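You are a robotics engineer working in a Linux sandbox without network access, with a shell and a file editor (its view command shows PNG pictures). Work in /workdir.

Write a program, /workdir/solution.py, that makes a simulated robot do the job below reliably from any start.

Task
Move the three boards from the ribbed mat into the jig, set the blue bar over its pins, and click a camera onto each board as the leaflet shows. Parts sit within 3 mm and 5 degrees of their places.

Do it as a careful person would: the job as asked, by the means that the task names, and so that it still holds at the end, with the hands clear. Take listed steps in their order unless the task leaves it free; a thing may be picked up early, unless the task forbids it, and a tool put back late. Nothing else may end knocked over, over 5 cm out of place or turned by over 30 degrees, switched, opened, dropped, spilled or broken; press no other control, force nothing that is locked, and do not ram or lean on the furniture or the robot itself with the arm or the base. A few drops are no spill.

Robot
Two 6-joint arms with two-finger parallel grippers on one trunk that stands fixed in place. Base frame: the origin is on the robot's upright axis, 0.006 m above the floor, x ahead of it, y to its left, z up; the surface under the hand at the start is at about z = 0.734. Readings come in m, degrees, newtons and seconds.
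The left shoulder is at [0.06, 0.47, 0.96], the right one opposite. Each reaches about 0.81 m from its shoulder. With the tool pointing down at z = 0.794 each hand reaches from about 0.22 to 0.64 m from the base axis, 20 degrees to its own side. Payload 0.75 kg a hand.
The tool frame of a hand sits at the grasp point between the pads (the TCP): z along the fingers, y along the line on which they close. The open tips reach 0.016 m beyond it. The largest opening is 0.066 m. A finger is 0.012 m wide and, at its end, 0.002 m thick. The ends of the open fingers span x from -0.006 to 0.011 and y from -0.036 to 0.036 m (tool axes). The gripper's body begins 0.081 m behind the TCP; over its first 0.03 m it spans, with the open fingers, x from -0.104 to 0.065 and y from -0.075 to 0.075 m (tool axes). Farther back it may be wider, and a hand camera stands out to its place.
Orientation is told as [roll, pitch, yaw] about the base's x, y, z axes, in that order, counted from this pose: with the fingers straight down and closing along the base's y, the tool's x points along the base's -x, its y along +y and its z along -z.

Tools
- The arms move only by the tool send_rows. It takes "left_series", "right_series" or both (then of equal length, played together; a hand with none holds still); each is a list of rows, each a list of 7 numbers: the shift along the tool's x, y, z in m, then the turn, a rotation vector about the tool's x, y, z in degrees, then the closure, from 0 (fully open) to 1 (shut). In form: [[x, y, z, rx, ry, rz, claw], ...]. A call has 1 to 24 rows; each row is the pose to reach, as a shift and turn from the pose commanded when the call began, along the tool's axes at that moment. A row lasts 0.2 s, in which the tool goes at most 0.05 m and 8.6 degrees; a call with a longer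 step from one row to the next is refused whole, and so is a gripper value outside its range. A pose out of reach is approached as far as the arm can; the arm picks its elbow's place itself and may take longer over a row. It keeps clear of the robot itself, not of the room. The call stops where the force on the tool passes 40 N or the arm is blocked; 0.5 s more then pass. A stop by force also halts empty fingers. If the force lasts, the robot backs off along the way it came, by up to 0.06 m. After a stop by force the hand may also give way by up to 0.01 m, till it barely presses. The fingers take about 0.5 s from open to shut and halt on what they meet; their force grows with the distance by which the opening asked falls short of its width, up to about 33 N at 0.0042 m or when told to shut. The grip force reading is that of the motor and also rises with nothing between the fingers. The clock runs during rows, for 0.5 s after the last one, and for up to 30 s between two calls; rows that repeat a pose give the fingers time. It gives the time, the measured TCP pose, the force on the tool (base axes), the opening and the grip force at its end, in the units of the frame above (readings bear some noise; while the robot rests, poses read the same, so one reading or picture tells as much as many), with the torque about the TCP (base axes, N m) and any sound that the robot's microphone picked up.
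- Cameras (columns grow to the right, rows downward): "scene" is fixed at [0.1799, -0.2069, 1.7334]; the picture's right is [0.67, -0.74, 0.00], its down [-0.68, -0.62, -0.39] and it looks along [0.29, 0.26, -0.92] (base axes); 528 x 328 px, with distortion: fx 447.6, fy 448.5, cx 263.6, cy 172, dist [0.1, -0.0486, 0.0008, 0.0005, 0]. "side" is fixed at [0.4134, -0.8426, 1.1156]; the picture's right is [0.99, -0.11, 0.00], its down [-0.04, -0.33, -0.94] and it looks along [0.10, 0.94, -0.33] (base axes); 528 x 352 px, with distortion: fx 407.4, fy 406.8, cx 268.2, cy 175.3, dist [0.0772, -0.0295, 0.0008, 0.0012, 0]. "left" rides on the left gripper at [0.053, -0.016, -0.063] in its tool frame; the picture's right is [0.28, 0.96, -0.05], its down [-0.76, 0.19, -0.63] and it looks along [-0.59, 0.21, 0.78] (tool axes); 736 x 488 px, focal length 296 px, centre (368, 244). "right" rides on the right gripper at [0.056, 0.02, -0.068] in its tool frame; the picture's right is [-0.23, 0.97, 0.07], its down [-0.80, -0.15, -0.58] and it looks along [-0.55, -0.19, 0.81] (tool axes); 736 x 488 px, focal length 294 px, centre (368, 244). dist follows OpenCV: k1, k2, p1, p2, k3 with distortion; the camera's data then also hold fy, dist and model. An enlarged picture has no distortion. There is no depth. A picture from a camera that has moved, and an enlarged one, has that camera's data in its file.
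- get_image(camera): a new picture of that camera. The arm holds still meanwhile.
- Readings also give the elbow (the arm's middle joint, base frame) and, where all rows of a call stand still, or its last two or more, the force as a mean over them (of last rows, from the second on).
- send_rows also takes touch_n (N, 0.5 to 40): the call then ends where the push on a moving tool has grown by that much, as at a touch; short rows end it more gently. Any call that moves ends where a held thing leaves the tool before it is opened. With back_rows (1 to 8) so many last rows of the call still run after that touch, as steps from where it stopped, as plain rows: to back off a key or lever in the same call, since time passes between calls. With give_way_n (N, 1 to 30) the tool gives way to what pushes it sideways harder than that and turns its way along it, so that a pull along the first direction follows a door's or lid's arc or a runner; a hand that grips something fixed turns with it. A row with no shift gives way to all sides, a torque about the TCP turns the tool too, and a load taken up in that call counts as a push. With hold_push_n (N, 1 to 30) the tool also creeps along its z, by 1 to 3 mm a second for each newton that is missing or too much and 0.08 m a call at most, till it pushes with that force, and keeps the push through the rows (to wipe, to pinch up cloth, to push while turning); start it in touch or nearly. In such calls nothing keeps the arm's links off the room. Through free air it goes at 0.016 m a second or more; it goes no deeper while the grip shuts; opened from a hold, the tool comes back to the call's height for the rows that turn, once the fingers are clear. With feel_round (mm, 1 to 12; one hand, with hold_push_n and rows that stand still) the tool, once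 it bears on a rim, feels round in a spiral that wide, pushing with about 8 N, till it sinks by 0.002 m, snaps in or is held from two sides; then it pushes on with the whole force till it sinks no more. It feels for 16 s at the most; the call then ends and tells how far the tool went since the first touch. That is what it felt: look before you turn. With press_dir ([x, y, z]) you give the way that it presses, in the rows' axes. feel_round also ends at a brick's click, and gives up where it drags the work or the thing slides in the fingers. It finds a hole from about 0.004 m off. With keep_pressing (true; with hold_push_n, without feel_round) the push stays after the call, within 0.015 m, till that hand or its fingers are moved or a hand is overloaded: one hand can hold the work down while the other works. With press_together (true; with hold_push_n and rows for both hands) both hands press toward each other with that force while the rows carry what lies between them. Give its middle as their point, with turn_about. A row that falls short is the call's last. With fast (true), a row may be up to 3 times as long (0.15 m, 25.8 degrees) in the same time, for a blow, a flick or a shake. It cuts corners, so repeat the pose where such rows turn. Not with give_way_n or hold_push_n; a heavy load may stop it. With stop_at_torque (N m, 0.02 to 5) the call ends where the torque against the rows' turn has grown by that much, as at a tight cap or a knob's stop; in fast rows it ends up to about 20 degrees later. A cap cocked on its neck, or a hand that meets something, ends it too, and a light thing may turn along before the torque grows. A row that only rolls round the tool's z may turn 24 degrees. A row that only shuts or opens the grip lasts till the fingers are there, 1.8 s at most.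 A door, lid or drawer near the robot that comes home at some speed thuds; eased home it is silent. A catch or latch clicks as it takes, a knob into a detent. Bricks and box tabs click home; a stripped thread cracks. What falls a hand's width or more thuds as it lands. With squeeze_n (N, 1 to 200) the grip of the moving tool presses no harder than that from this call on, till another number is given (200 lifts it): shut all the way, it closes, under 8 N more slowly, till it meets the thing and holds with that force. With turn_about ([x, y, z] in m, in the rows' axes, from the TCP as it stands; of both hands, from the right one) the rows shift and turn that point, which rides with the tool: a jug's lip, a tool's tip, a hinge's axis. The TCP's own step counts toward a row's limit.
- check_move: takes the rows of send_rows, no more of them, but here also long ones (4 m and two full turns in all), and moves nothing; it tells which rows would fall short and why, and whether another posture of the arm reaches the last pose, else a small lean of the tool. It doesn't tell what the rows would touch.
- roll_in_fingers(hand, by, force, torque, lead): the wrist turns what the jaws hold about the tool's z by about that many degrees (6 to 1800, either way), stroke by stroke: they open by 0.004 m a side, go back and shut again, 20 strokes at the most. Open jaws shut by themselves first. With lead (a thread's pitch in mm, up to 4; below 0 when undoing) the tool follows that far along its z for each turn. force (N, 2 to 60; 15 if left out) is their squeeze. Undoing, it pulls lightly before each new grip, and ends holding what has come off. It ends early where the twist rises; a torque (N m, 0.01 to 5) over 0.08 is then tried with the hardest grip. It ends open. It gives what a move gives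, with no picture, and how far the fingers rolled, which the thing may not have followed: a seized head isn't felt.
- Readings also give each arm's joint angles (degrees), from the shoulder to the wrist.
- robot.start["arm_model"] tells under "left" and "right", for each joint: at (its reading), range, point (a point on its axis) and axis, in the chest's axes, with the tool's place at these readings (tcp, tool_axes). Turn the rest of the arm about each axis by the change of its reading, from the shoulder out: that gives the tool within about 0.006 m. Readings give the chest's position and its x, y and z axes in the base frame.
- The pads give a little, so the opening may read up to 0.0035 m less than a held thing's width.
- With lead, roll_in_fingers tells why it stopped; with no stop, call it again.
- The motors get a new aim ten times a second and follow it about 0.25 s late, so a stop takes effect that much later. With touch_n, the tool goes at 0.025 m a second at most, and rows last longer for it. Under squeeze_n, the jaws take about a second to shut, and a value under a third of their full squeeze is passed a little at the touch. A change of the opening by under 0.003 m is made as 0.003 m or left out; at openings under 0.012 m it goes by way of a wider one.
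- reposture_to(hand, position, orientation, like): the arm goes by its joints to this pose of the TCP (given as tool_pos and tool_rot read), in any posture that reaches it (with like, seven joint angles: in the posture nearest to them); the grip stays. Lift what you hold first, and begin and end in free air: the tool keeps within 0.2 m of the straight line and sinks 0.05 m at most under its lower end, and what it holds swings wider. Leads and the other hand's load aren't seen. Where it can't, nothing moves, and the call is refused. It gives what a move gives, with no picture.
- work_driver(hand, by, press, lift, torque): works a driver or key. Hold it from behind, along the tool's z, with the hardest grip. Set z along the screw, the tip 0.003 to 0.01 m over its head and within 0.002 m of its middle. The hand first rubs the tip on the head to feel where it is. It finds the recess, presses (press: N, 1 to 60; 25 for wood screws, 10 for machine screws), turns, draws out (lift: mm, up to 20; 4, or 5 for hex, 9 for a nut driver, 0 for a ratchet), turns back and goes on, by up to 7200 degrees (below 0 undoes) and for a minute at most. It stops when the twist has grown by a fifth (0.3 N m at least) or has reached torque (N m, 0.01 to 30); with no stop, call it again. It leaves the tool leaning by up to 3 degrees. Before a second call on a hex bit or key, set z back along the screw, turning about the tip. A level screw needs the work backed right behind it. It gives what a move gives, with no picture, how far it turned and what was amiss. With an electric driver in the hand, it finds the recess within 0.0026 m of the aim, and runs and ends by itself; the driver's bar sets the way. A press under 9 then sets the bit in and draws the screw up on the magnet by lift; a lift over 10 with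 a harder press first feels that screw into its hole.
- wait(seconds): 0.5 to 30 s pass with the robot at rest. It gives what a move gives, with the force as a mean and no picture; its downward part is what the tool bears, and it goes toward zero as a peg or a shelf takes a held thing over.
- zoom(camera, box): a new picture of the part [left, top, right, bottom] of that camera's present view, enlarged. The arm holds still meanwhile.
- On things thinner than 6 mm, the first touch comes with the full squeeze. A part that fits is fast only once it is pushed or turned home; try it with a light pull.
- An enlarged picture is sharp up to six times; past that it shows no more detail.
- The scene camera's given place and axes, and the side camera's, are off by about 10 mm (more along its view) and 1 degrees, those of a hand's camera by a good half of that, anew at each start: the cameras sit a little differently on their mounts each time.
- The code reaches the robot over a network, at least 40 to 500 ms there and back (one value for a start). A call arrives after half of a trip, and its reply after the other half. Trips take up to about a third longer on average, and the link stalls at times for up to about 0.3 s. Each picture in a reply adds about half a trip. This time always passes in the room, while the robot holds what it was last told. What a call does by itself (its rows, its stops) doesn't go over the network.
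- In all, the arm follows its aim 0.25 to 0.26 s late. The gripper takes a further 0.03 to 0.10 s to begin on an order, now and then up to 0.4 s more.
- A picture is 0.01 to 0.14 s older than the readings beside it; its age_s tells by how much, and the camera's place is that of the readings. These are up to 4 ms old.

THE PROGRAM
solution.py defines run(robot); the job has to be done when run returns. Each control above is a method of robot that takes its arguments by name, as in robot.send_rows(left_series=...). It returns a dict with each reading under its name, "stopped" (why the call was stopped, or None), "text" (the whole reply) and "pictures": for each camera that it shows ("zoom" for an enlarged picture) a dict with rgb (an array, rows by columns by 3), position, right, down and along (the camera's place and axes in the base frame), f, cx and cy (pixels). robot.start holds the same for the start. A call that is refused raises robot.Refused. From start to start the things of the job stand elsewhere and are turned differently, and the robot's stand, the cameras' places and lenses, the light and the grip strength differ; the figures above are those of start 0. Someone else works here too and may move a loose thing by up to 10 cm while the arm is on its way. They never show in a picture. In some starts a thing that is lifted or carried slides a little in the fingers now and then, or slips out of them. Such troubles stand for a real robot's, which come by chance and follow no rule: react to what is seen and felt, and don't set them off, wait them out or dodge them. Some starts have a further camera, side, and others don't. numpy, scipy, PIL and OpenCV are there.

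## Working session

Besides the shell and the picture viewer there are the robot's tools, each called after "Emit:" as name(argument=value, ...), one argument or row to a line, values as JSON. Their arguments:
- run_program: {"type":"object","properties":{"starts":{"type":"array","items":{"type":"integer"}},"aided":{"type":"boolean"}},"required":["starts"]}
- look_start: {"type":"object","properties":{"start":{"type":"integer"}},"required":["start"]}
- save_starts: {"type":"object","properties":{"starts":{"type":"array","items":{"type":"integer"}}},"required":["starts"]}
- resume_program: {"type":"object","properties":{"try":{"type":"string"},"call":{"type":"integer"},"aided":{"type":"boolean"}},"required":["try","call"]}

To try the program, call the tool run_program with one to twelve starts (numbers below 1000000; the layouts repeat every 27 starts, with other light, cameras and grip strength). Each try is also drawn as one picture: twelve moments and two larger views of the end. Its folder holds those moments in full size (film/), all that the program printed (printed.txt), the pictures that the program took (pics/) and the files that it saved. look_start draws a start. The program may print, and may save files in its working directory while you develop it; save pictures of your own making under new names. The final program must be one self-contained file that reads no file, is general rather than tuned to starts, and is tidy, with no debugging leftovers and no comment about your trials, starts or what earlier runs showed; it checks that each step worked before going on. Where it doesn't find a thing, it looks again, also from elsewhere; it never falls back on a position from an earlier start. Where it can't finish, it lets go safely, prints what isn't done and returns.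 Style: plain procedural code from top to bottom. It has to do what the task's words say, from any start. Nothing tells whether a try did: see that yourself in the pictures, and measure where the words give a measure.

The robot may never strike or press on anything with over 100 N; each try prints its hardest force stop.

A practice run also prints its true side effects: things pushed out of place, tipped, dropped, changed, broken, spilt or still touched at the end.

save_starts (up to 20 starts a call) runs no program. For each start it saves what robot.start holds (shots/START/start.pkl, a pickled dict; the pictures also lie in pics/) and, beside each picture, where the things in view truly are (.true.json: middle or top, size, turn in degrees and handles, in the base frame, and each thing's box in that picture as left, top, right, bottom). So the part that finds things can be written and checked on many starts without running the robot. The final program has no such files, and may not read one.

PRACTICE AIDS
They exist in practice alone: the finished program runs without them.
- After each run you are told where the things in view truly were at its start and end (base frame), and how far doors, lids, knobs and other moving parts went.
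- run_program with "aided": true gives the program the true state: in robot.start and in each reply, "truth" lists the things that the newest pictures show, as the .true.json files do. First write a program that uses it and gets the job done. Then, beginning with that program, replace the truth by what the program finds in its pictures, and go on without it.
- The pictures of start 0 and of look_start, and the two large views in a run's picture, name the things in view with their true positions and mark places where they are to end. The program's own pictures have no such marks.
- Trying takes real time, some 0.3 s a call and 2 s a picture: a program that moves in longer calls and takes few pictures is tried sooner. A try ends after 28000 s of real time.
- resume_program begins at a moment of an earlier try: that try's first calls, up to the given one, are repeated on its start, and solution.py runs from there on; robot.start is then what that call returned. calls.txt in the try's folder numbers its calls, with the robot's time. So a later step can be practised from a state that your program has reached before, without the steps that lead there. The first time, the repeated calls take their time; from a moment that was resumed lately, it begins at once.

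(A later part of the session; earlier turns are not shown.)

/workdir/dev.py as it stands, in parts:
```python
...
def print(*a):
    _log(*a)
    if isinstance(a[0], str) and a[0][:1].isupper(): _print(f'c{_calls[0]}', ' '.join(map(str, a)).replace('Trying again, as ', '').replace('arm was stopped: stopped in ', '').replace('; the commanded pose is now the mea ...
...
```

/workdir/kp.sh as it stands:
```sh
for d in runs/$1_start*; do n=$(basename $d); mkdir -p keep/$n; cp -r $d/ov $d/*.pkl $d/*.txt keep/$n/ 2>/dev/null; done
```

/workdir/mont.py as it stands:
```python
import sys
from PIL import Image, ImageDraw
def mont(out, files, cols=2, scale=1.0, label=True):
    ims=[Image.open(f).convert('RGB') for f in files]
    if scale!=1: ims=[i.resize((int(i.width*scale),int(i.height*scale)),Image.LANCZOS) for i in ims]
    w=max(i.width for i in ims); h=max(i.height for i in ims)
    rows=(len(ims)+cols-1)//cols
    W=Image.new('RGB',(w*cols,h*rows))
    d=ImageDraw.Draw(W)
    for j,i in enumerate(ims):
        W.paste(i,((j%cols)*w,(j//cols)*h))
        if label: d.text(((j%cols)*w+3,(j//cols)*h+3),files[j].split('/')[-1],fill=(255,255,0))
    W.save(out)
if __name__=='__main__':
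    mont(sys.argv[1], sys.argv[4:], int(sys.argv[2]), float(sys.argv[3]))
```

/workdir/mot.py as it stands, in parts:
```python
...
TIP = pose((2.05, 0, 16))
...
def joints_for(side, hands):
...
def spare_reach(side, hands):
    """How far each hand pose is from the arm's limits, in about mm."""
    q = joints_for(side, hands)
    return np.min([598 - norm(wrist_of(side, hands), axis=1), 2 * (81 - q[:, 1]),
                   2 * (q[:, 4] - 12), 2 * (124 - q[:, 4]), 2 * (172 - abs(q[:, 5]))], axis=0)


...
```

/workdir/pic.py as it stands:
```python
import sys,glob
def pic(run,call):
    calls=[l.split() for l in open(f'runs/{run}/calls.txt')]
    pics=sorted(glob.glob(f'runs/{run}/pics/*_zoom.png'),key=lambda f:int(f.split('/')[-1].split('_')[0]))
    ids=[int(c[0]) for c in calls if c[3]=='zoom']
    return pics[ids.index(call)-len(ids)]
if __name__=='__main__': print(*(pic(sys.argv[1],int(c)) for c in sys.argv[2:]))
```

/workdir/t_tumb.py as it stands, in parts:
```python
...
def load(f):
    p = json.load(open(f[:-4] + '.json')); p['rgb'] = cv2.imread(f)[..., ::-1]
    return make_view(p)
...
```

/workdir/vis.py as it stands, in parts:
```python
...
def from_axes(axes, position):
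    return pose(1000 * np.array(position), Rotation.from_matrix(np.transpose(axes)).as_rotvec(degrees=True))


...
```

Emit:
run_program(
  starts=[2112,2113,2114,2115,2116,2117,2118,2119,2120,2121,2122,2123],
)

```text
start 2112: the program ran to its end; ended at 1209 s after 529 calls; force stops 0; side effects: none; picture: runs/134_start2112/film.png
truly, at the start (base frame, m): terminal board middle [0.508, 0.247, 0.761], turned 86.0 degrees; terminal board middle [0.494, 0.163, 0.761], turned -91.0 degrees; terminal board middle [0.475, 0.069, 0.761], turned 80.0 degrees; hold-down bar middle [0.433, -0.313, 0.749], turned 140.0 degrees; scanner camera module middle [0.597, -0.426, 0.758], turned -111.0 degrees; scanner camera module middle [0.578, -0.473, 0.758], turned -110.0 degrees; scanner camera module middle [0.639, -0.44, 0.758], turned 77.0 degrees; scanner camera module middle [0.623, -0.488, 0.758], turned 40.0 degrees; third receipt printer middle [0.381, 0.088, 0.765], turned to -12.9 degrees (shut 0.0, open 40.0); ribbed foam mat middle [0.527, 0.141, 0.748], turned -99.0 degrees; first receipt printer middle [0.412, 0.254, 0.765], turned to -12.9 degrees (shut 0.0, open 40.0); module rest middle [0.61, -0.456, 0.748], turned -107.0 degrees; second receipt printer middle [0.588, 0.162, 0.772], turned to 1.9 degrees (shut 0.0, open 40.0)
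truly, at the end (base frame, m): terminal board middle [0.595, -0.219, 0.765], turned -81.0 degrees; terminal board middle [0.608, -0.31, 0.765], turned -82.0 degrees; terminal board middle [0.581, -0.128, 0.765], turned -82.0 degrees; hold-down bar middle [0.547, -0.226, 0.774], turned 99.0 degrees; scanner camera module middle [0.635, -0.221, 0.769], turned -81.0 degrees; scanner camera module middle [0.621, -0.13, 0.769], turned -82.0 degrees; scanner camera module middle [0.639, -0.44, 0.758], turned 77.0 degrees; scanner camera module middle [0.649, -0.312, 0.769], turned -82.0 degrees; module rest middle [0.61, -0.456, 0.748], turned -107.0 degrees
truly, parts that move: third receipt printer turns from 0 (shut) to 40 (open) degrees: -12.9 at the start, -85 to 4.9 on the way, -0 at the end; first receipt printer turns from 0 (shut) to 40 (open) degrees: -12.9 at the start, -85 to 3.9 on the way, -0 at the end; second receipt printer turns from 0 (shut) to 40 (open) degrees: 1.9 at the start, -85 to 7.1 on the way, -0 at the end
Trying again, as the board was not seen where it was expected
Trying again, as the right arm was stopped: stopped in row 15 (right hand): the held thing left the tool; the commanded pose is now the measured one
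Done.

start 2113: the program ran to its end; ended at 1110 s after 507 calls; force stops 0; side effects: none; picture: runs/134_start2113/film.png
truly, at the start (base frame, m): terminal board middle [0.425, 0.294, 0.756], turned 75.0 degrees; terminal board middle [0.429, 0.2, 0.756], turned 91.0 degrees; terminal board middle [0.425, 0.1, 0.756], turned 95.0 degrees; hold-down bar middle [0.389, -0.327, 0.745], turned -84.0 degrees; scanner camera module middle [0.518, -0.379, 0.754], turned -87.0 degrees; scanner camera module middle [0.522, -0.427, 0.754], turned -111.0 degrees; scanner camera module middle [0.567, -0.376, 0.754], turned 91.0 degrees; scanner camera module middle [0.571, -0.424, 0.754], turned 85.0 degrees; third receipt printer middle [0.33, 0.092, 0.761], turned to -12.9 degrees (shut 0.0, open 40.0); second receipt printer middle [0.333, 0.2, 0.761], turned to -12.9 degrees (shut 0.0, open 40.0); ribbed foam mat middle [0.46, 0.187, 0.744], turned -99.0 degrees; first receipt printer middle [0.333, 0.32, 0.761], turned to -12.9 degrees (shut 0.0, open 40.0); module rest middle [0.545, -0.4, 0.744], turned -89.0 degrees
truly, at the end (base frame, m): terminal board middle [0.523, -0.235, 0.76], turned -94.0 degrees; terminal board middle [0.529, -0.143, 0.76], turned -94.0 degrees; terminal board middle [0.536, -0.052, 0.76], turned -94.0 degrees; hold-down bar middle [0.481, -0.139, 0.77], turned -94.0 degrees; scanner camera module middle [0.569, -0.153, 0.764], turned -93.0 degrees; scanner camera module middle [0.575, -0.062, 0.764], turned -93.0 degrees; scanner camera module middle [0.562, -0.245, 0.764], turned -94.0 degrees; scanner camera module middle [0.571, -0.424, 0.754], turned 85.0 degrees; module rest middle [0.545, -0.4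, 0.744], turned -89.0 degrees; ribbed foam mat middle [0.461, 0.187, 0.744], turned -99.0 degrees
truly, parts that move: third receipt printer turns from 0 (shut) to 40 (open) degrees: -12.9 at the start, -85 to 0.2 on the way, -0 at the end; second receipt printer turns from 0 (shut) to 40 (open) degrees: -12.9 at the start, -85 to -0 on the way, -0 at the end; first receipt printer turns from 0 (shut) to 40 (open) degrees: -12.9 at the start, -85 to 1.4 on the way, -0 at the end
Trying again, as the left arm was stopped: stopped in row 15 (left hand): the held thing left the tool; the commanded pose is now the measured one
Trying again, as the bar was not seen where it was expected
Trying again, as the right arm was stopped: stopped in row 7 (right hand): the held thing left the tool; the commanded pose is now the measured one
Done.

start 2114: the program ran to its end; ended at 1090 s after 469 calls; force stops 0; side effects: none; picture: runs/134_start2114/film.png
truly, at the start (base frame, m): terminal board middle [0.383, 0.241, 0.757], turned 82.0 degrees; terminal board middle [0.39, 0.158, 0.757], turned 90.0 degrees; terminal board middle [0.372, 0.079, 0.757], turned -91.0 degrees; hold-down bar middle [0.372, -0.268, 0.745], turned -55.0 degrees; scanner camera module middle [0.558, -0.425, 0.754], turned -81.0 degrees; scanner camera module middle [0.566, -0.476, 0.754], turned -66.0 degrees; scanner camera module middle [0.607, -0.419, 0.754], turned -80.0 degrees; scanner camera module middle [0.617, -0.465, 0.754], turned -97.0 degrees; third receipt printer middle [0.466, 0.076, 0.769], turned to 0.0 degrees (shut 0.0, open 40.0); second receipt printer middle [0.294, 0.159, 0.761], turned to -12.9 degrees (shut 0.0, open 40.0); ribbed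 foam mat middle [0.411, 0.152, 0.744], turned -97.0 degrees; first receipt printer middle [0.288, 0.255, 0.761], turned to -12.9 degrees (shut 0.0, open 40.0); module rest middle [0.585, -0.445, 0.744], turned -81.0 degrees
truly, at the end (base frame, m): terminal board middle [0.547, -0.177, 0.761], turned -86.0 degrees; terminal board middle [0.553, -0.27, 0.761], turned -86.0 degrees; terminal board middle [0.541, -0.086, 0.761], turned -86.0 degrees; hold-down bar middle [0.499, -0.181, 0.77], turned -86.0 degrees; scanner camera module middle [0.558, -0.425, 0.754], turned -81.0 degrees; scanner camera module middle [0.587, -0.182, 0.765], turned -86.0 degrees; scanner camera module middle [0.593, -0.274, 0.765], turned -86.0 degrees; scanner camera module middle [0.581, -0.091, 0.765], turned -86.0 degrees; module rest middle [0.585, -0.445, 0.744], turned -81.0 degrees; ribbed foam mat middle [0.411, 0.151, 0.744], turned -97.0 degrees
truly, parts that move: third receipt printer turns from 0 (shut) to 40 (open) degrees: 0 at the start, -85 to 0.1 on the way, -0 at the end; second receipt printer turns from 0 (shut) to 40 (open) degrees: -12.9 at the start, -85 to -0 on the way, -0 at the end; first receipt printer turns from 0 (shut) to 40 (open) degrees: -12.9 at the start, -85 to 1.9 on the way, -0 at the end
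Trying again, as the hand did not get to its goal
Done.

start 2115: the program ran to its end; ended at 997 s after 538 calls; force stops 0; side effects: none; picture: runs/134_start2115/film.png
truly, at the start (base frame, m): terminal board middle [0.566, 0.341, 0.76], turned 71.0 degrees; terminal board middle [0.558, 0.234, 0.76], turned 69.0 degrees; terminal board middle [0.519, 0.149, 0.76], turned 83.0 degrees; hold-down bar middle [0.358, -0.275, 0.749], turned -11.0 degrees; scanner camera module middle [0.388, -0.391, 0.758], turned -44.0 degrees; scanner camera module middle [0.415, -0.424, 0.758], turned 140.0 degrees; scanner camera module middle [0.425, -0.355, 0.758], turned -45.0 degrees; scanner camera module middle [0.457, -0.387, 0.758], turned 131.0 degrees; third receipt printer middle [0.424, 0.162, 0.765], turned to -12.9 degrees (shut 0.0, open 40.0); second receipt printer middle [0.469, 0.27, 0.765], turned to -12.8 degrees (shut 0.0, open 40.0); module rest middle [0.422, -0.389, 0.748], turned -46.0 degrees; ribbed foam mat middle [0.585, 0.22, 0.748], turned -100.0 degrees; first receipt printer middle [0.476, 0.372, 0.765], turned to -12.8 degrees (shut 0.0, open 40.0)
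truly, at the end (base frame, m): terminal board middle [0.521, -0.132, 0.764], turned -101.0 degrees; terminal board middle [0.502, -0.223, 0.764], turned -101.0 degrees; terminal board middle [0.539, -0.042, 0.764], turned -101.0 degrees; hold-down bar middle [0.473, -0.123, 0.774], turned 79.0 degrees; scanner camera module middle [0.388, -0.391, 0.758], turned -44.0 degrees; scanner camera module middle [0.577, -0.057, 0.768], turned -100.0 degrees; scanner camera module middle [0.54, -0.237, 0.768], turned -101.0 degrees; scanner camera module middle [0.558, -0.147, 0.768], turned -101.0 degrees; module rest middle [0.422, -0.389, 0.748], turned -46.0 degrees; carton of sim holders middle [0.703, -0.515, 0.878], turned -87.0 degrees; carton of aerial films middle [0.702, -0.511, 0.823], turned -82.0 degrees; second receipt printer middle [0.594, -0.243, 0.776], turned to -0.0 degrees (shut 0.0, open 40.0); carton of coin cells middle [0.701, -0.507, 0.768], turned -77.0 degrees
truly, parts that move: third receipt printer turns from 0 (shut) to 40 (open) degrees: -12.9 at the start, -85 to 0.7 on the way, -0 at the end; second receipt printer turns from 0 (shut) to 40 (open) degrees: -12.8 at the start, -85 to 0.6 on the way, -0 at the end; first receipt printer turns from 0 (shut) to 40 (open) degrees: -12.8 at the start, -85 to 1 on the way, -0 at the end
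Trying again, as the jig was not seen where it was expected
Trying again, as the camera is not seen on its seat
Done.

start 2116: the program ran to its end; ended at 1173 s after 485 calls; force stops 0; side effects: none; picture: runs/134_start2116/film.png
truly, at the start (base frame, m): terminal board middle [0.471, 0.2, 0.758], turned 89.0 degrees; terminal board middle [0.457, 0.1, 0.758], turned 87.0 degrees; terminal board middle [0.474, -0.005, 0.758], turned 106.0 degrees; hold-down bar middle [0.243, -0.226, 0.747], turned -107.0 degrees; scanner camera module middle [0.499, -0.463, 0.755], turned -61.0 degrees; scanner camera module middle [0.519, -0.505, 0.755], turned -63.0 degrees; scanner camera module middle [0.546, -0.438, 0.755], turned 112.0 degrees; scanner camera module middle [0.562, -0.485, 0.755], turned 118.0 degrees; third receipt printer middle [0.382, -0.03, 0.762], turned to -12.9 degrees (shut 0.0, open 40.0); second receipt printer middle [0.361, 0.106, 0.762], turned to -12.9 degrees (shut 0.0, open 40.0); module rest middle [0.532, -0.472, 0.746], turned -65.0 degrees; first receipt printer middle [0.375, 0.203, 0.762], turned to -12.9 degrees (shut 0.0, open 40.0); ribbed foam mat middle [0.501, 0.104, 0.745], turned -86.0 degrees
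truly, at the end (base frame, m): terminal board middle [0.508, -0.319, 0.762], turned -101.0 degrees; terminal board middle [0.526, -0.228, 0.762], turned -101.0 degrees; terminal board middle [0.543, -0.138, 0.762], turned -101.0 degrees; hold-down bar middle [0.477, -0.22, 0.772], turned -101.0 degrees; scanner camera module middle [0.545, -0.334, 0.766], turned -101.0 degrees; scanner camera module middle [0.563, -0.243, 0.766], turned -101.0 degrees; scanner camera module middle [0.581, -0.153, 0.766], turned -101.0 degrees; scanner camera module middle [0.562, -0.485, 0.755], turned 118.0 degrees; module rest middle [0.532, -0.472, 0.746], turned -65.0 degrees; first receipt printer middle [0.6, -0.336, 0.774], turned to -0.0 degrees (shut 0.0, open 40.0)
truly, parts that move: third receipt printer turns from 0 (shut) to 40 (open) degrees: -12.9 at the start, -85 to -0 on the way, -0 at the end; second receipt printer turns from 0 (shut) to 40 (open) degrees: -12.9 at the start, -85 to 0.1 on the way, -0 at the end; first receipt printer turns from 0 (shut) to 40 (open) degrees: -12.9 at the start, -85 to -0 on the way, -0 at the end
Trying again, as the right arm was stopped: stopped in row 7 (right hand): the held thing left the tool; the commanded pose is now the measured one
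Trying again, as the right arm was stopped: stopped in row 12 (right hand): the held thing left the tool; the commanded pose is now the measured one
Done.

start 2117: the program ran to its end; ended at 1008 s after 469 calls; force stops 0; side effects: none; picture: runs/134_start2117/film.png
truly, at the start (base frame, m): terminal board middle [0.495, 0.341, 0.766], turned 73.0 degrees; terminal board middle [0.471, 0.247, 0.766], turned 100.0 degrees; terminal board middle [0.466, 0.154, 0.766], turned -87.0 degrees; hold-down bar middle [0.342, -0.108, 0.755], turned 53.0 degrees; scanner camera module middle [0.429, -0.277, 0.764], turned -118.0 degrees; scanner camera module middle [0.422, -0.324, 0.764], turned -114.0 degrees; scanner camera module middle [0.483, -0.285, 0.764], turned -98.0 degrees; scanner camera module middle [0.476, -0.334, 0.764], turned -108.0 degrees; second receipt printer middle [0.376, 0.232, 0.77], turned to -12.9 degrees (shut 0.0, open 40.0); ribbed foam mat middle [0.503, 0.242, 0.753], turned -99.0 degrees; third receipt printer middle [0.561, 0.158, 0.778], turned to -0.0 degrees (shut 0.0, open 40.0); first receipt printer middle [0.403, 0.37, 0.77], turned to -12.9 degrees (shut 0.0, open 40.0); module rest middle [0.453, -0.305, 0.754], turned -95.0 degrees
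truly, at the end (base frame, m): terminal board middle [0.534, 0.033, 0.77], turned -94.0 degrees; terminal board middle [0.526, -0.06, 0.77], turned -94.0 degrees; terminal board middle [0.52, -0.151, 0.77], turned -94.0 degrees; hold-down bar middle [0.479, -0.055, 0.78], turned -94.0 degrees; scanner camera module middle [0.573, 0.022, 0.774], turned -94.0 degrees; scanner camera module middle [0.566, -0.07, 0.774], turned -94.0 degrees; scanner camera module middle [0.559, -0.161, 0.774], turned -95.0 degrees; scanner camera module middle [0.477, -0.334, 0.764], turned -108.0 degrees; module rest middle [0.453, -0.305, 0.754], turned -95.0 degrees; ribbed foam mat middle [0.503, 0.242, 0.753], turned -99.0 degrees
truly, parts that move: second receipt printer turns from 0 (shut) to 40 (open) degrees: -12.9 at the start, -85 to 2.1 on the way, -0 at the end; third receipt printer turns from 0 (shut) to 40 (open) degrees: -0 at the start, -85 to 3.5 on the way, -0 at the end; first receipt printer turns from 0 (shut) to 40 (open) degrees: -12.9 at the start, -85 to -0 on the way, -0 at the end
Trying again, as the end of the bar was not seen where it was expected
Done.

start 2118: the program ran to its end; ended at 1213 s after 525 calls; force stops 0; side effects: none; picture: runs/134_start2118/film.png
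truly, at the start (base frame, m): terminal board middle [0.528, 0.283, 0.763], turned 75.0 degrees; terminal board middle [0.546, 0.175, 0.763], turned 81.0 degrees; terminal board middle [0.539, 0.096, 0.763], turned 82.0 degrees; hold-down bar middle [0.348, 0.104, 0.752], turned 75.0 degrees; scanner camera module middle [0.522, -0.377, 0.761], turned -121.0 degrees; scanner camera module middle [0.496, -0.42, 0.761], turned -110.0 degrees; scanner camera module middle [0.57, -0.408, 0.761], turned -134.0 degrees; scanner camera module middle [0.543, -0.446, 0.761], turned -118.0 degrees; third receipt printer middle [0.444, 0.11, 0.768], turned to -12.9 degrees (shut 0.0, open 40.0); second receipt printer middle [0.452, 0.191, 0.768], turned to -12.9 degrees (shut 0.0, open 40.0); first receipt printer middle [0.435, 0.309, 0.768], turned to -12.9 degrees (shut 0.0, open 40.0); ribbed foam mat middle [0.568, 0.179, 0.751], turned -84.0 degrees; module rest middle [0.534, -0.412, 0.751], turned -124.0 degrees
truly, at the end (base frame, m): terminal board middle [0.519, -0.062, 0.767], turned -98.0 degrees; terminal board middle [0.506, -0.152, 0.767], turned -98.0 degrees; terminal board middle [0.494, -0.244, 0.767], turned -98.0 degrees; hold-down bar middle [0.459, -0.146, 0.777], turned 82.0 degrees; scanner camera module middle [0.532, -0.257, 0.772], turned -98.0 degrees; scanner camera module middle [0.545, -0.165, 0.772], turned -98.0 degrees; scanner camera module middle [0.57, -0.408, 0.761], turned -134.0 degrees; scanner camera module middle [0.557, -0.075, 0.772], turned -97.0 degrees; module rest middle [0.534, -0.412, 0.751], turned -124.0 degrees; third receipt printer middle [0.587, -0.257, 0.78], turned to -0.0 degrees (shut 0.0, open 40.0);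 carton of sim holders middle [0.728, -0.54, 0.881], turned -109.0 degrees; carton of aerial films middle [0.728, -0.536, 0.826], turned -104.0 degrees
truly, parts that move: third receipt printer turns from 0 (shut) to 40 (open) degrees: -12.9 at the start, -85 to 26.3 on the way, -0 at the end; second receipt printer turns from 0 (shut) to 40 (open) degrees: -12.9 at the start, -85 to 0.1 on the way, -0 at the end; first receipt printer turns from 0 (shut) to 40 (open) degrees: -12.9 at the start, -85 to 0.1 on the way, -0 at the end
Trying again, as the left arm was stopped: stopped in row 14 (left hand): the held thing left the tool; the commanded pose is now the measured one
Trying again, as the left arm was stopped: stopped in row 24 (left hand): the held thing left the tool; the commanded pose is now the measured one
Trying again, as the right arm was stopped: stopped in row 7 (right hand): the held thing left the tool; the commanded pose is now the measured one
Done.

start 2119: the program ran to its end; ended at 1296 s after 651 calls; force stops 0; side effects: none; picture: runs/134_start2119/film.png
truly, at the start (base frame, m): terminal board middle [0.431, 0.408, 0.754], turned 102.0 degrees; terminal board middle [0.494, 0.324, 0.754], turned 93.0 degrees; terminal board middle [0.504, 0.249, 0.754], turned -85.0 degrees; hold-down bar middle [0.329, -0.07, 0.743], turned -32.0 degrees; scanner camera module middle [0.44, -0.258, 0.752], turned -63.0 degrees; scanner camera module middle [0.435, -0.302, 0.752], turned 96.0 degrees; scanner camera module middle [0.491, -0.265, 0.752], turned -99.0 degrees; scanner camera module middle [0.482, -0.311, 0.752], turned -110.0 degrees; second receipt printer middle [0.398, 0.321, 0.759], turned to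 -12.9 degrees (shut 0.0, open 40.0); first receipt printer middle [0.337, 0.388, 0.759], turned to -12.9 degrees (shut 0.0, open 40.0); ribbed foam mat middle [0.505, 0.347, 0.742], turned -72.0 degrees; third receipt printer middle [0.598, 0.257, 0.767], turned to 0.0 degrees (shut 0.0, open 40.0); module rest middle [0.46, -0.284, 0.742], turned -99.0 degrees
truly, at the end (base frame, m): terminal board middle [0.554, -0.094, 0.758], turned -88.0 degrees; terminal board middle [0.552, -0.003, 0.758], turned -89.0 degrees; terminal board middle [0.549, 0.09, 0.758], turned -88.0 degrees; hold-down bar middle [0.504, -0.003, 0.768], turned -88.0 degrees; scanner camera module middle [0.44, -0.258, 0.752], turned -63.0 degrees; scanner camera module middle [0.594, -0.101, 0.762], turned -88.0 degrees; scanner camera module middle [0.592, -0.009, 0.762], turned -86.0 degrees; scanner camera module middle [0.589, 0.084, 0.762], turned -89.0 degrees; ribbed foam mat middle [0.506, 0.347, 0.742], turned -72.0 degrees; module rest middle [0.46, -0.284, 0.742], turned -99.0 degrees
truly, parts that move: second receipt printer turns from 0 (shut) to 40 (open) degrees: -12.9 at the start, -85 to -0 on the way, 0 at the end; first receipt printer turns from 0 (shut) to 40 (open) degrees: -12.9 at the start, -85 to 0 on the way, -0 at the end; third receipt printer turns from 0 (shut) to 40 (open) degrees: 0 at the start, -85 to 0.3 on the way, -0 at the end
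Trying again, as the camera is not seen on its seat
Trying again, as the camera is not seen on its seat
Trying again, as the camera is not seen on its seat
Done.

start 2120: the program ran to its end; ended at 944 s after 484 calls; force stops 0; side effects: none; picture: runs/134_start2120/film.png
truly, at the start (base frame, m): terminal board middle [0.518, 0.286, 0.756], turned 64.0 degrees; terminal board middle [0.489, 0.171, 0.756], turned 72.0 degrees; terminal board middle [0.432, 0.088, 0.756], turned 80.0 degrees; hold-down bar middle [0.352, -0.24, 0.745], turned 71.0 degrees; scanner camera module middle [0.478, -0.401, 0.754], turned -95.0 degrees; scanner camera module middle [0.482, -0.45, 0.754], turned -87.0 degrees; scanner camera module middle [0.525, -0.4, 0.754], turned -72.0 degrees; scanner camera module middle [0.536, -0.443, 0.754], turned -83.0 degrees; third receipt printer middle [0.337, 0.105, 0.761], turned to -12.8 degrees (shut 0.0, open 40.0); second receipt printer middle [0.398, 0.201, 0.761], turned to -12.9 degrees (shut 0.0, open 40.0); ribbed foam mat middle [0.513, 0.169, 0.744], turned -111.0 degrees; module rest middle [0.505, -0.422, 0.744], turned -84.0 degrees; first receipt printer middle [0.433, 0.329, 0.761], turned to -12.9 degrees (shut 0.0, open 40.0); camera leaflet middle [0.785, -0.229, 0.869], turned -95.0 degrees
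truly, at the end (base frame, m): terminal board middle [0.544, -0.08, 0.76], turned -96.0 degrees; terminal board middle [0.535, -0.172, 0.76], turned -96.0 degrees; terminal board middle [0.526, -0.264, 0.76], turned -95.0 degrees; hold-down bar middle [0.488, -0.167, 0.77], turned 85.0 degrees; scanner camera module middle [0.582, -0.092, 0.764], turned -96.0 degrees; scanner camera module middle [0.482, -0.45, 0.754], turned -87.0 degrees; scanner camera module middle [0.574, -0.183, 0.764], turned -96.0 degrees; scanner camera module middle [0.565, -0.275, 0.764], turned -95.0 degrees; module rest middle [0.505, -0.422, 0.744], turned -84.0 degrees; third receipt printer middle [0.62, -0.271, 0.773], turned to -0.0 degrees (shut 0.0, open 40.0)
truly, parts that move: third receipt printer turns from 0 (shut) to 40 (open) degrees: -12.8 at the start, -85 to 2 on the way, -0 at the end; second receipt printer turns from 0 (shut) to 40 (open) degrees: -12.9 at the start, -85 to 0.1 on the way, -0 at the end; first receipt printer turns from 0 (shut) to 40 (open) degrees: -12.9 at the start, -85 to 3.8 on the way, -0 at the end
Trying again, as the camera is not seen on its seat
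Done.

start 2121: the program ran to its end; ended at 2296 s after 974 calls; force stops 0; side effects: none; picture: runs/134_start2121/film.png
truly, at the start (base frame, m): terminal board middle [0.469, 0.46, 0.768], turned 101.0 degrees; terminal board middle [0.478, 0.382, 0.768], turned 101.0 degrees; terminal board middle [0.51, 0.27, 0.768], turned 93.0 degrees; hold-down bar middle [0.341, -0.012, 0.757], turned -106.0 degrees; scanner camera module middle [0.455, -0.2, 0.766], turned 97.0 degrees; scanner camera module middle [0.455, -0.252, 0.766], turned -81.0 degrees; scanner camera module middle [0.51, -0.203, 0.766], turned 83.0 degrees; scanner camera module middle [0.505, -0.252, 0.766], turned -98.0 degrees; third receipt printer middle [0.415, 0.267, 0.773], turned to -12.9 degrees (shut 0.0, open 40.0); second receipt printer middle [0.383, 0.365, 0.773], turned to -12.9 degrees (shut 0.0, open 40.0); first receipt printer middle [0.374, 0.443, 0.773], turned to -12.9 degrees (shut 0.0, open 40.0); module rest middle [0.479, -0.226, 0.756], turned -95.0 degrees; ribbed foam mat middle [0.518, 0.38, 0.755], turned -83.0 degrees
truly, at the end (base frame, m): terminal board middle [0.568, 0.002, 0.772], turned -89.0 degrees; terminal board middle [0.567, 0.094, 0.772], turned -89.0 degrees; terminal board middle [0.57, -0.09, 0.772], turned -89.0 degrees; hold-down bar middle [0.521, 0.002, 0.782], turned -89.0 degrees; scanner camera module middle [0.61, -0.096, 0.776], turned -89.0 degrees; scanner camera module middle [0.608, -0.005, 0.776], turned -92.0 degrees; scanner camera module middle [0.51, -0.203, 0.766], turned 83.0 degrees; scanner camera module middle [0.607, 0.087, 0.776], turned -90.0 degrees; ribbed foam mat middle [0.519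, 0.379, 0.755], turned -82.0 degrees; module rest middle [0.479, -0.226, 0.756], turned -95.0 degrees
truly, parts that move: third receipt printer turns from 0 (shut) to 40 (open) degrees: -12.9 at the start, -85 to 0.1 on the way, -0 at the end; second receipt printer turns from 0 (shut) to 40 (open) degrees: -12.9 at the start, -85 to 0.1 on the way, -0 at the end; first receipt printer turns from 0 (shut) to 40 (open) degrees: -12.9 at the start, -85 to -0 on the way, -0 at the end
Trying again, as the board is not seen on its seat
Trying again, as the camera is not seen on its seat
Trying again, as the camera is not seen on its seat
Trying again, as the camera is not seen on its seat
Trying again, as the camera is not seen on its seat
Trying again, as the camera is not seen on its seat
Trying again, as the hand did not get to its goal
Trying again, as the camera is not seen on its seat
Trying again, as the camera is not seen on its seat
Done.

start 2122: the program ran to its end; ended at 1978 s after 807 calls; force stops 4, the hardest at 59 N; side effects: none; picture: runs/134_start2122/film.png
truly, at the start (base frame, m): terminal board middle [0.532, 0.316, 0.757], turned 94.0 degrees; terminal board middle [0.53, 0.2, 0.757], turned -86.0 degrees; terminal board middle [0.521, 0.104, 0.757], turned 79.0 degrees; hold-down bar middle [0.305, -0.229, 0.746], turned -84.0 degrees; scanner camera module middle [0.453, -0.345, 0.755], turned -74.0 degrees; scanner camera module middle [0.46, -0.391, 0.755], turned -71.0 degrees; scanner camera module middle [0.503, -0.33, 0.755], turned -90.0 degrees; scanner camera module middle [0.515, -0.379, 0.755], turned 101.0 degrees; third receipt printer middle [0.426, 0.123, 0.762], turned to -12.9 degrees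 (shut 0.0, open 40.0); module rest middle [0.484, -0.36, 0.745], turned -76.0 degrees; first receipt printer middle [0.436, 0.311, 0.762], turned to -12.9 degrees (shut 0.0, open 40.0); ribbed foam mat middle [0.557, 0.217, 0.745], turned -88.0 degrees
truly, at the end (base frame, m): terminal board middle [0.514, -0.103, 0.761], turned -101.0 degrees; terminal board middle [0.531, -0.013, 0.761], turned -101.0 degrees; terminal board middle [0.496, -0.194, 0.761], turned -101.0 degrees; hold-down bar middle [0.467, -0.094, 0.771], turned -101.0 degrees; scanner camera module middle [0.454, -0.345, 0.755], turned -74.0 degrees; scanner camera module middle [0.49, -0.354, 0.748], turned 45.0 degrees; module rest middle [0.484, -0.36, 0.745], turned -76.0 degrees; third receipt printer middle [0.589, -0.211, 0.773], turned to -0.0 degrees (shut 0.0, open 40.0); carton of sim holders middle [0.696, -0.494, 0.875], turned -131.0 degrees; carton of aerial films middle [0.697, -0.491, 0.82], turned -126.0 degrees
truly, parts that move: third receipt printer turns from 0 (shut) to 40 (open) degrees: -12.9 at the start, -85 to 7.7 on the way, -0 at the end; first receipt printer turns from 0 (shut) to 40 (open) degrees: -12.9 at the start, -85 to 11.4 on the way, -0 at the end; second receipt printer turns from 0 (shut) to 40 (open) degrees: 0 at the start, -85 to 1.4 on the way, -0 at the end
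Trying again, as the left arm was stopped: stopped in row 10 (left hand): the held thing left the tool; the commanded pose is now the measured one
Trying again, as the board was not seen where it was expected
Trying again, as the right arm was stopped: stopped in row 10 (right hand): the held thing left the tool; the commanded pose is now the measured one
Trying again, as the right arm was stopped: stopped in row 10 (right hand): the held thing left the tool; the commanded pose is now the measured one
A camera was put aside.
Trying again, as the hand did not get to its goal
Trying again, as the hand did not get to its goal
Trying again, as the hand did not get to its goal
Trying again, as the hand did not get to its goal
Trying again, as the hand did not get to its goal
A camera that can't be picked up is left lying.
Trying again, as the right arm was stopped: stopped in row 5 (right hand): the force on the tool passed its limit at 59 N (the readings are from after the stop); the commanded pose is now the measured one
Trying again, as the right arm was stopped: stopped in row 10 (right hand): the force on the tool passed its limit at 48 N (the readings are from after the stop); the commanded pose is now the measured one
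Trying again, as the right arm was stopped: stopped in row 14 (right hand): the force on the tool passed its limit at 53 N (the readings are from after the stop); the commanded pose is now the measured one
Trying again, as the right arm was stopped: stopped in row 4 (right hand): the force on the tool passed its limit at 50 N (the readings are from after the stop); the commanded pose is now the measured one
Giving up, as no camera could be put in its place
Not done: camera 3

start 2123: the program ran to its end; ended at 1116 s after 480 calls; force stops 0; side effects: none; picture: runs/134_start2123/film.png
truly, at the start (base frame, m): terminal board middle [0.622, 0.333, 0.76], turned 66.0 degrees; terminal board middle [0.611, 0.256, 0.76], turned 69.0 degrees; terminal board middle [0.573, 0.149, 0.76], turned 69.0 degrees; hold-down bar middle [0.322, -0.106, 0.749], turned 73.0 degrees; scanner camera module middle [0.517, -0.283, 0.758], turned -117.0 degrees; scanner camera module middle [0.503, -0.329, 0.758], turned -110.0 degrees; scanner camera module middle [0.568, -0.293, 0.758], turned 60.0 degrees; scanner camera module middle [0.556, -0.343, 0.758], turned -104.0 degrees; third receipt printer middle [0.485, 0.185, 0.765], turned to -12.7 degrees (shut 0.0, open 40.0); second receipt printer middle [0.522, 0.292, 0.765], turned to -12.9 degrees (shut 0.0, open 40.0); module rest middle [0.536, -0.312, 0.748], turned -107.0 degrees; first receipt printer middle [0.534, 0.373, 0.765], turned to -12.9 degrees (shut 0.0, open 40.0); ribbed foam mat middle [0.641, 0.245, 0.747], turned -110.0 degrees
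truly, at the end (base frame, m): terminal board middle [0.552, 0.029, 0.764], turned -98.0 degrees; terminal board middle [0.539, -0.063, 0.764], turned -98.0 degrees; terminal board middle [0.526, -0.154, 0.764], turned -98.0 degrees; hold-down bar middle [0.492, -0.055, 0.774], turned -98.0 degrees; scanner camera module middle [0.59, 0.016, 0.768], turned -99.0 degrees; scanner camera module middle [0.578, -0.076, 0.768], turned -98.0 degrees; scanner camera module middle [0.568, -0.293, 0.758], turned 60.0 degrees; scanner camera module middle [0.564, -0.167, 0.768], turned -99.0 degrees; module rest middle [0.536, -0.312, 0.748], turned -107.0 degrees
truly, parts that move: third receipt printer turns from 0 (shut) to 40 (open) degrees: -12.7 at the start, -85 to 1.4 on the way, -0 at the end; second receipt printer turns from 0 (shut) to 40 (open) degrees: -12.9 at the start, -85 to 1.1 on the way, -0 at the end; first receipt printer turns from 0 (shut) to 40 (open) degrees: -12.9 at the start, -85 to 0.8 on the way, -0 at the end
Trying again, as the bar was not seen where it was expected
Done.
```

```bash
cd /workdir && sh kp.sh 134; awk '{printf "%s:%s ", $1, substr($4,1,1)}' runs/134_start2122/calls.txt | tr ' ' '\n' | grep -n ":r" | tr '\n' ' '; ls runs/134_start2122/pics/*.png | wc -l; python - <<'EOF'
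import glob, json
for f in sorted(glob.glob('runs/134_start2122/pics/*.json'), key=lambda f: int(f.split('/')[-1].split('_')[0]))[-175::3]:
    p = json.load(open(f)); print(f.split('/')[-1].split('_')[0], [round(1000 * x) for x in p['position']], round(p['f']), end=' | ')
EOF
```

```text
1:1:r 3:3:r 105:105:r 141:141:r 329:329:r 513:513:r 561:561:r 579:579:r 597:597:r 636:636:r 657:657:r 306
403 [427, -144, 928] 348 | 408 [470, -142, 910] 300 | 414 [469, -141, 887] 348 | 421 [470, -141, 884] 291 | 435 [473, -139, 890] 382 | 441 [406, -351, 966] 1723 | 444 [406, -351, 966] 611 | 447 [406, -351, 966] 1724 | 453 [449, -408, 887] 1723 | 463 [449, -405, 846] 1724 | 471 [503, -43, 915] 306 | 477 [550, -44, 868] 1585 | 483 [551, -44, 862] 287 | 496 [542, -40, 887] 426 | 500 [542, -40, 887] 287 | 507 [526, -338, 864] 1722 | 516 [526, -339, 846] 1723 | 523 [571, -132, 880] 1711 | 527 [572, -131, 869] 287 | 533 [573, -130, 857] 1710 | 542 [566, -129, 890] 287 | 550 [490, -376, 923] 909 | 556 [483, -376, 854] 1723 | 570 [427, -370, 965] 671 | 575 [547, -390, 921] 814 | 582 [547, -395, 849] 1722 | 596 [546, -396, 838] 1358 | 615 [430, -363, 879] 1723 | 623 [376, -342, 964] 1722 | 626 [376, -342, 964] 585 | 633 [429, -362, 880] 1723 | 642 [376, -341, 964] 1724 | 645 [376, -341, 964] 586 | 652 [428, -362, 880] 1723 | 660 [376, -341, 964] 1723 | 663 [376, -341, 964] 589 | 671 [426, -365, 884] 1723 | 701 [408, -337, 975] 1722 | 704 [408, -337, 975] 618 | 714 [391, -332, 867] 1723 | 724 [441, -324, 932] 1723 | 727 [441, -324, 932] 442 | 739 [378, -306, 957] 287 | 756 [388, 268, 1036] 509 | 766 [321, -200, 894] 1722 | 776 [243, -114, 891] 460 | 791 [271, 159, 1039] 500 | 802 [248, -72, 943] 1723 | 809 [346, -304, 997] 439 | 817 [398, 147, 1035] 1810 | 824 [234, -331, 986] 435 | 831 [449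, -357, 1018] 487 | 834 [449, -357, 1018] 1723 | 837 [449, -357, 1018] 625 | 844 [404, -99, 913] 394 | 852 [277, 148, 990] 553 | 861 [280, -319, 932] 468 | 868 [488, -358, 972] 1723 | 871 [488, -358, 972] 642 | 
```

View /workdir/runs/134_start2122/film.png

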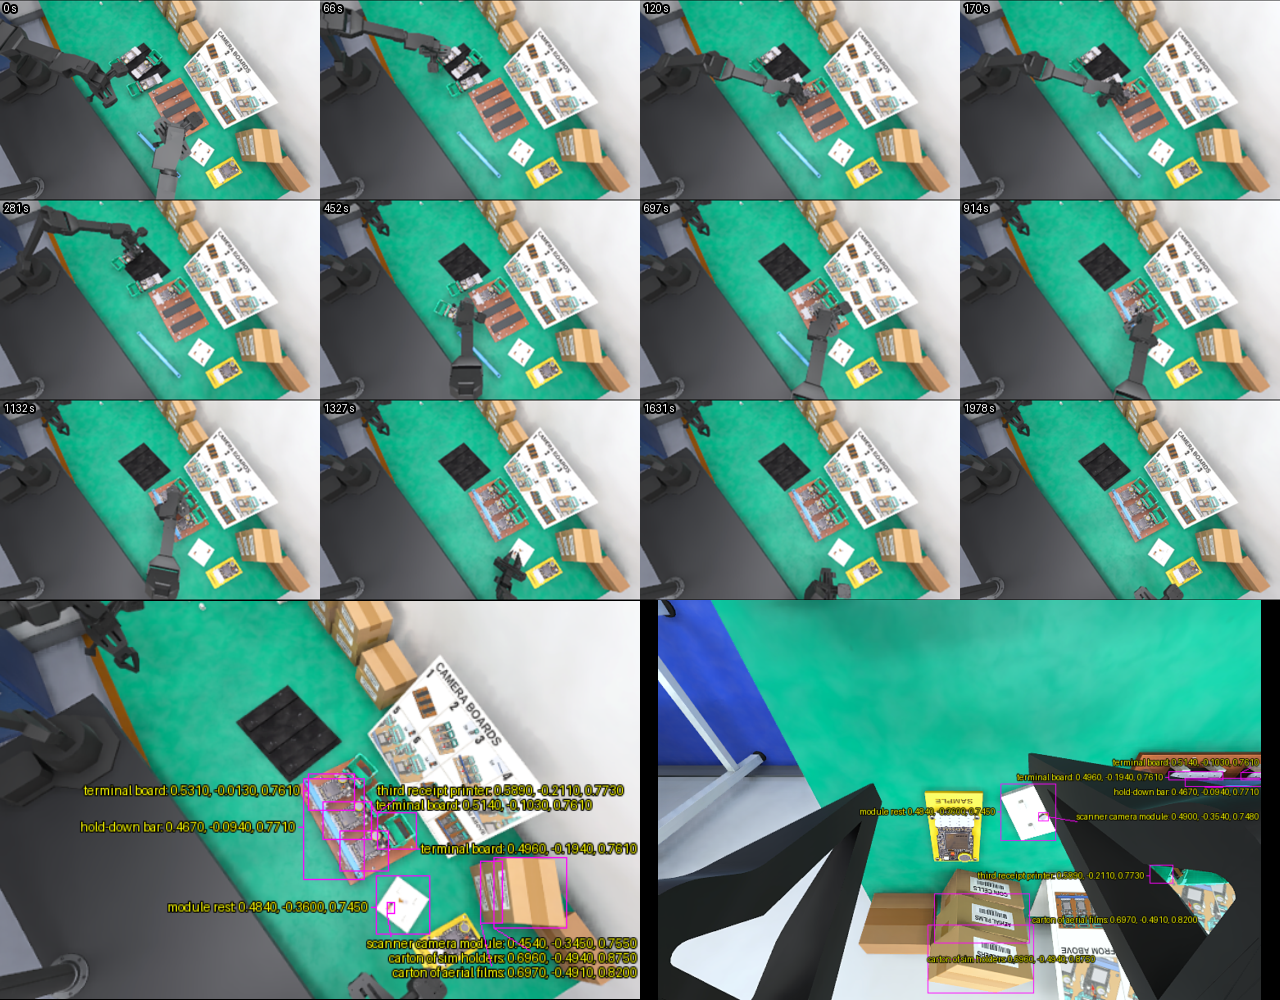

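```bash
cd /workdir && sed -n '548,565p;615,720p' runs/134_start2122/calls.txt | awk '{printf "%s@%d%s ", $1, $2, substr($4,1,1)}'; echo; python - <<'EOF'
import glob, json
from pic import pic
for l in open('runs/134_start2122/calls.txt'):
    c = l.split()
    if c[3] == 'zoom' and (536 < int(c[0]) < 560 or 606 < int(c[0]) < 740):
        f = pic('134_start2122', int(c[0])); p = json.load(open(f[:-4] + '.json'))
        s = f"{[round(1000 * x) for x in p['position']]}{[round(x, 1) for x in p['along']]}".replace(' ', '')
        if s != globals().get('last'): print(f"c{c[0]}", s, end=' | ')
        last = s
EOF
ls runs/134_start2122/pics | grep -v "zoom\|json" | tr '\n' ' '
```

```text
548@1260s 549@1262s 550@1264s 551@1266s 552@1271s 553@1277s 554@1277z 555@1279s 556@1280z 557@1283s 558@1284z 559@1287s 560@1291s 561@1292r 562@1298s 563@1302s 564@1302z 565@1303z 615@1414s 616@1419s 617@1425s 618@1431s 619@1437s 620@1442s 621@1448s 622@1454s 623@1460s 624@1465s 625@1471s 626@1477s 627@1480s 628@1482s 629@1484s 630@1486s 631@1487s 632@1489s 633@1490s 634@1496s 635@1498s 636@1499r 637@1504s 638@1507s 639@1508z 640@1509z 641@1509z 642@1510z 643@1511z 644@1511z 645@1517s 646@1518s 647@1518z 648@1520s 649@1521s 650@1524s 651@1524z 652@1527s 653@1532s 654@1533z 655@1538s 656@1540s 657@1541r 658@1543s 659@1546s 660@1548s 661@1548z 662@1549z 663@1550z 664@1550z 665@1551z 666@1552z 667@1556s 668@1558s 669@1562s 670@1562z 671@1570s 672@1575s 673@1578s 674@1578z 675@1588s 676@1594s 677@1597s 678@1597z 679@1607s 680@1613s 681@1618s 682@1621s 683@1621z 684@1631s 685@1635s 686@1638s 687@1639s 688@1643s 689@1644z 690@1650s 691@1653s 692@1655s 693@1658s 694@1658z 695@1666s 696@1669s 697@1675s 698@1676s 699@1680s 700@1680z 701@1689s 702@1691s 703@1691z 704@1697z 705@1698z 706@1702s 707@1707s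 708@1708s 709@1712s 710@1712z 711@1721s 712@1723s 713@1723z 714@1730s 715@1732s 716@1733s 717@1733z 718@1739s 719@1740s 720@1741s 
c538 [546,-396,838][-0.3,-0.1,-0.9] | c554 [415,-371,918][0.2,0.2,-1.0] | c556 [424,-368,903][0.2,0.2,-1.0] | c558 [430,-363,879][0.2,0.2,-1.0] | c608 [414,-372,918][0.2,0.2,-1.0] | c610 [422,-369,903][0.2,0.2,-1.0] | c612 [426,-365,884][0.2,0.2,-1.0] | c639 [408,-337,975][0.4,0.3,-0.9] | c647 [437,-286,978][0.3,-0.0,-0.9] | c651 [434,-265,954][0.4,-0.1,-0.9] | c654 [391,-332,867][0.3,0.2,-0.9] | c661 [441,-324,932][-0.2,0.3,-1.0] | c670 [388,262,1034][0.6,-0.1,-0.8] | c674 [220,-298,986][-0.7,-0.6,-0.4] | c678 [378,-306,957][-0.7,-0.7,-0.3] | c683 [278,-185,839][-0.7,-0.5,-0.5] | c689 [271,161,1036][0.5,-0.4,-0.8] | c694 [388,268,1036][0.6,-0.1,-0.8] | c700 [391,263,1036][0.6,-0.1,-0.8] | c703 [321,-200,894][0.5,0.1,-0.9] | c710 [392,262,1039][0.6,-0.1,-0.8] | c713 [243,-114,891][0.5,0.0,-0.9] | c717 [182,-93,829][0.5,-0.1,-0.8] | c721 [180,-94,828][0.5,-0.1,-0.8] | c728 [271,159,1039][0.5,-0.4,-0.8] | c735 [390,268,1037][0.6,-0.1,-0.8] | c738 [248,-72,943][0.5,0.1,-0.8] | 000_left.png 000_right.png 000_scene.png 000_side.png 006_left.png 009_right.png 
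```

```bash
cd /workdir && cat > t_sing.py <<'EOF'
import json, pickle, glob
from job import *
from pic import pic
np.set_printoptions(suppress=True, precision=1, linewidth=200)
mount = inv(TIP) @ from_axes([[-0.23, 0.97, 0.07], [-0.80, -0.15, -0.58], [-0.55, -0.19, 0.81]], [0.056, 0.02, -0.068])
def hand(c):
    p = json.load(open(pic('134_start2122', c)[:-4] + '.json'))
    return from_axes([p['right'], p['down'], p['along']], p['position']) @ inv(mount)
if __name__ == '__main__':
    for c in 538, 554, 556, 558, 564, 608, 610, 612, 639, 647, 651, 654, 661, 674, 703, 713:
        h = hand(c); print(c, h[:3, 3], 'z', h[:3, 2].round(2), joints_for('right', h[None])[0], spare_reach('right', h[None]))
    f = glob.glob('shots/*/start.pkl')[0]; m = pickle.load(open(f, 'rb'))['arm_model']['right']
    print([j['range'] for j in (m['joints'] if 'joints' in m else m.values()) if isinstance(j, dict)])
EOF
python t_sing.py; sed -n '566,614p' runs/134_start2122/calls.txt | awk '{printf "%s@%d%s ", $1, $2, substr($4,1,1)}'; python mont.py v/a.png 3 0.5 $(python pic.py 134_start2122 554 558 564 612 639 654)
```

```text
538 [ 515.1 -402.6  741.5] z [ 0.3  0.  -1. ] [  8.7  43.5  97.7  -2.1  22.9 160.7] [21.7]
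554 [ 439.4 -350.3  821.1] z [ 0.7  0.2 -0.7] [  20.6   24.2  134.9 -168.1   29.1  -10.8] [34.2]
556 [ 447.8 -347.6  806.6] z [ 0.7  0.2 -0.7] [  20.5   28.5  132.9 -169.    31.5   -9.9] [39.]
558 [ 454.8 -341.8  782.2] z [ 0.8  0.2 -0.6] [  20.3   35.4  131.  -172.6   36.9   -7.9] [49.8]
564 [ 431.2 -335.6  878.7] z [-0.   0.1 -1. ] [17.3 25.8 92.3  5.3 62.3 -4.9] [100.5]
608 [ 439.5 -350.3  822.1] z [ 0.8  0.2 -0.6] [  20.6   24.2  135.1 -168.5   29.9  -10. ] [35.8]
610 [ 446.5 -347.2  806.9] z [ 0.8  0.2 -0.6] [  20.6   28.6  133.4 -169.5   32.5   -9.1] [41.]
612 [ 451.2 -343.8  788.3] z [ 0.8  0.2 -0.6] [  20.4   33.9  132.1 -171.9   37.    -8.3] [50.]
639 [ 449.3 -310.4  885.7] z [-0.1 -0.  -1. ] [ 22.6  33.1  79.7  -0.4  72.9 -29.7] [95.8]
647 [ 467.4 -288.2  880.7] z [-0.3 -0.2 -0.9] [25.1 48.3 57.1 -2.1 93.4 -8.7] [61.1]
651 [ 471.7 -274.8  859.7] z [-0.1 -0.5 -0.9] [ 35.3  51.9  58.  -21.3  91.1 -21.7] [58.2]
654 [ 427.9 -311.   774.3] z [ 0.7 -0.3 -0.7] [ 43.9  38.5 117.3 -87.3  40.2 -20.3] [56.4]
661 [ 422.9 -300.1  834.2] z [-0.5 -0.3 -0.8] [ 26.5  53.3  61.7  -2.2  97.3 -54.7] [53.3]
674 [ 152.1 -364.5  947.7] z [-0.1 -0.8 -0.6] [  67.3   13.4  115.3  -11.9  105.9 -132.6] [36.1]
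703 [ 367.3 -196.5  803.4] z [-0.1 -0.1 -1. ] [41.7 41.2 84.1 -0.1 63.4  9.1] [79.5]
713 [ 293.3 -115.5  802.1] z [-0.1 -0.1 -1. ] [56.8 43.4 80.5 -0.7 64.9 27. ] [75.2]
[]
566@1304z 567@1304z 568@1305z 569@1306z 570@1314s 571@1317s 572@1318z 573@1320s 574@1320z 575@1323s 576@1323z 577@1327s 578@1330s 579@1331r 580@1337s 581@1341s 582@1341z 583@1342z 584@1343z 585@1344z 586@1345z 587@1346z 588@1353s 589@1356s 590@1357z 591@1359s 592@1359z 593@1363s 594@1363z 595@1367s 596@1371s 597@1372r 598@1378s 599@1382s 600@1382z 601@1383z 602@1384z 603@1384z 604@1385z 605@1386z 606@1393s 607@1397s 608@1397z 609@1399s 610@1400z 611@1403s 612@1403z 613@1407s 614@1410s 
```

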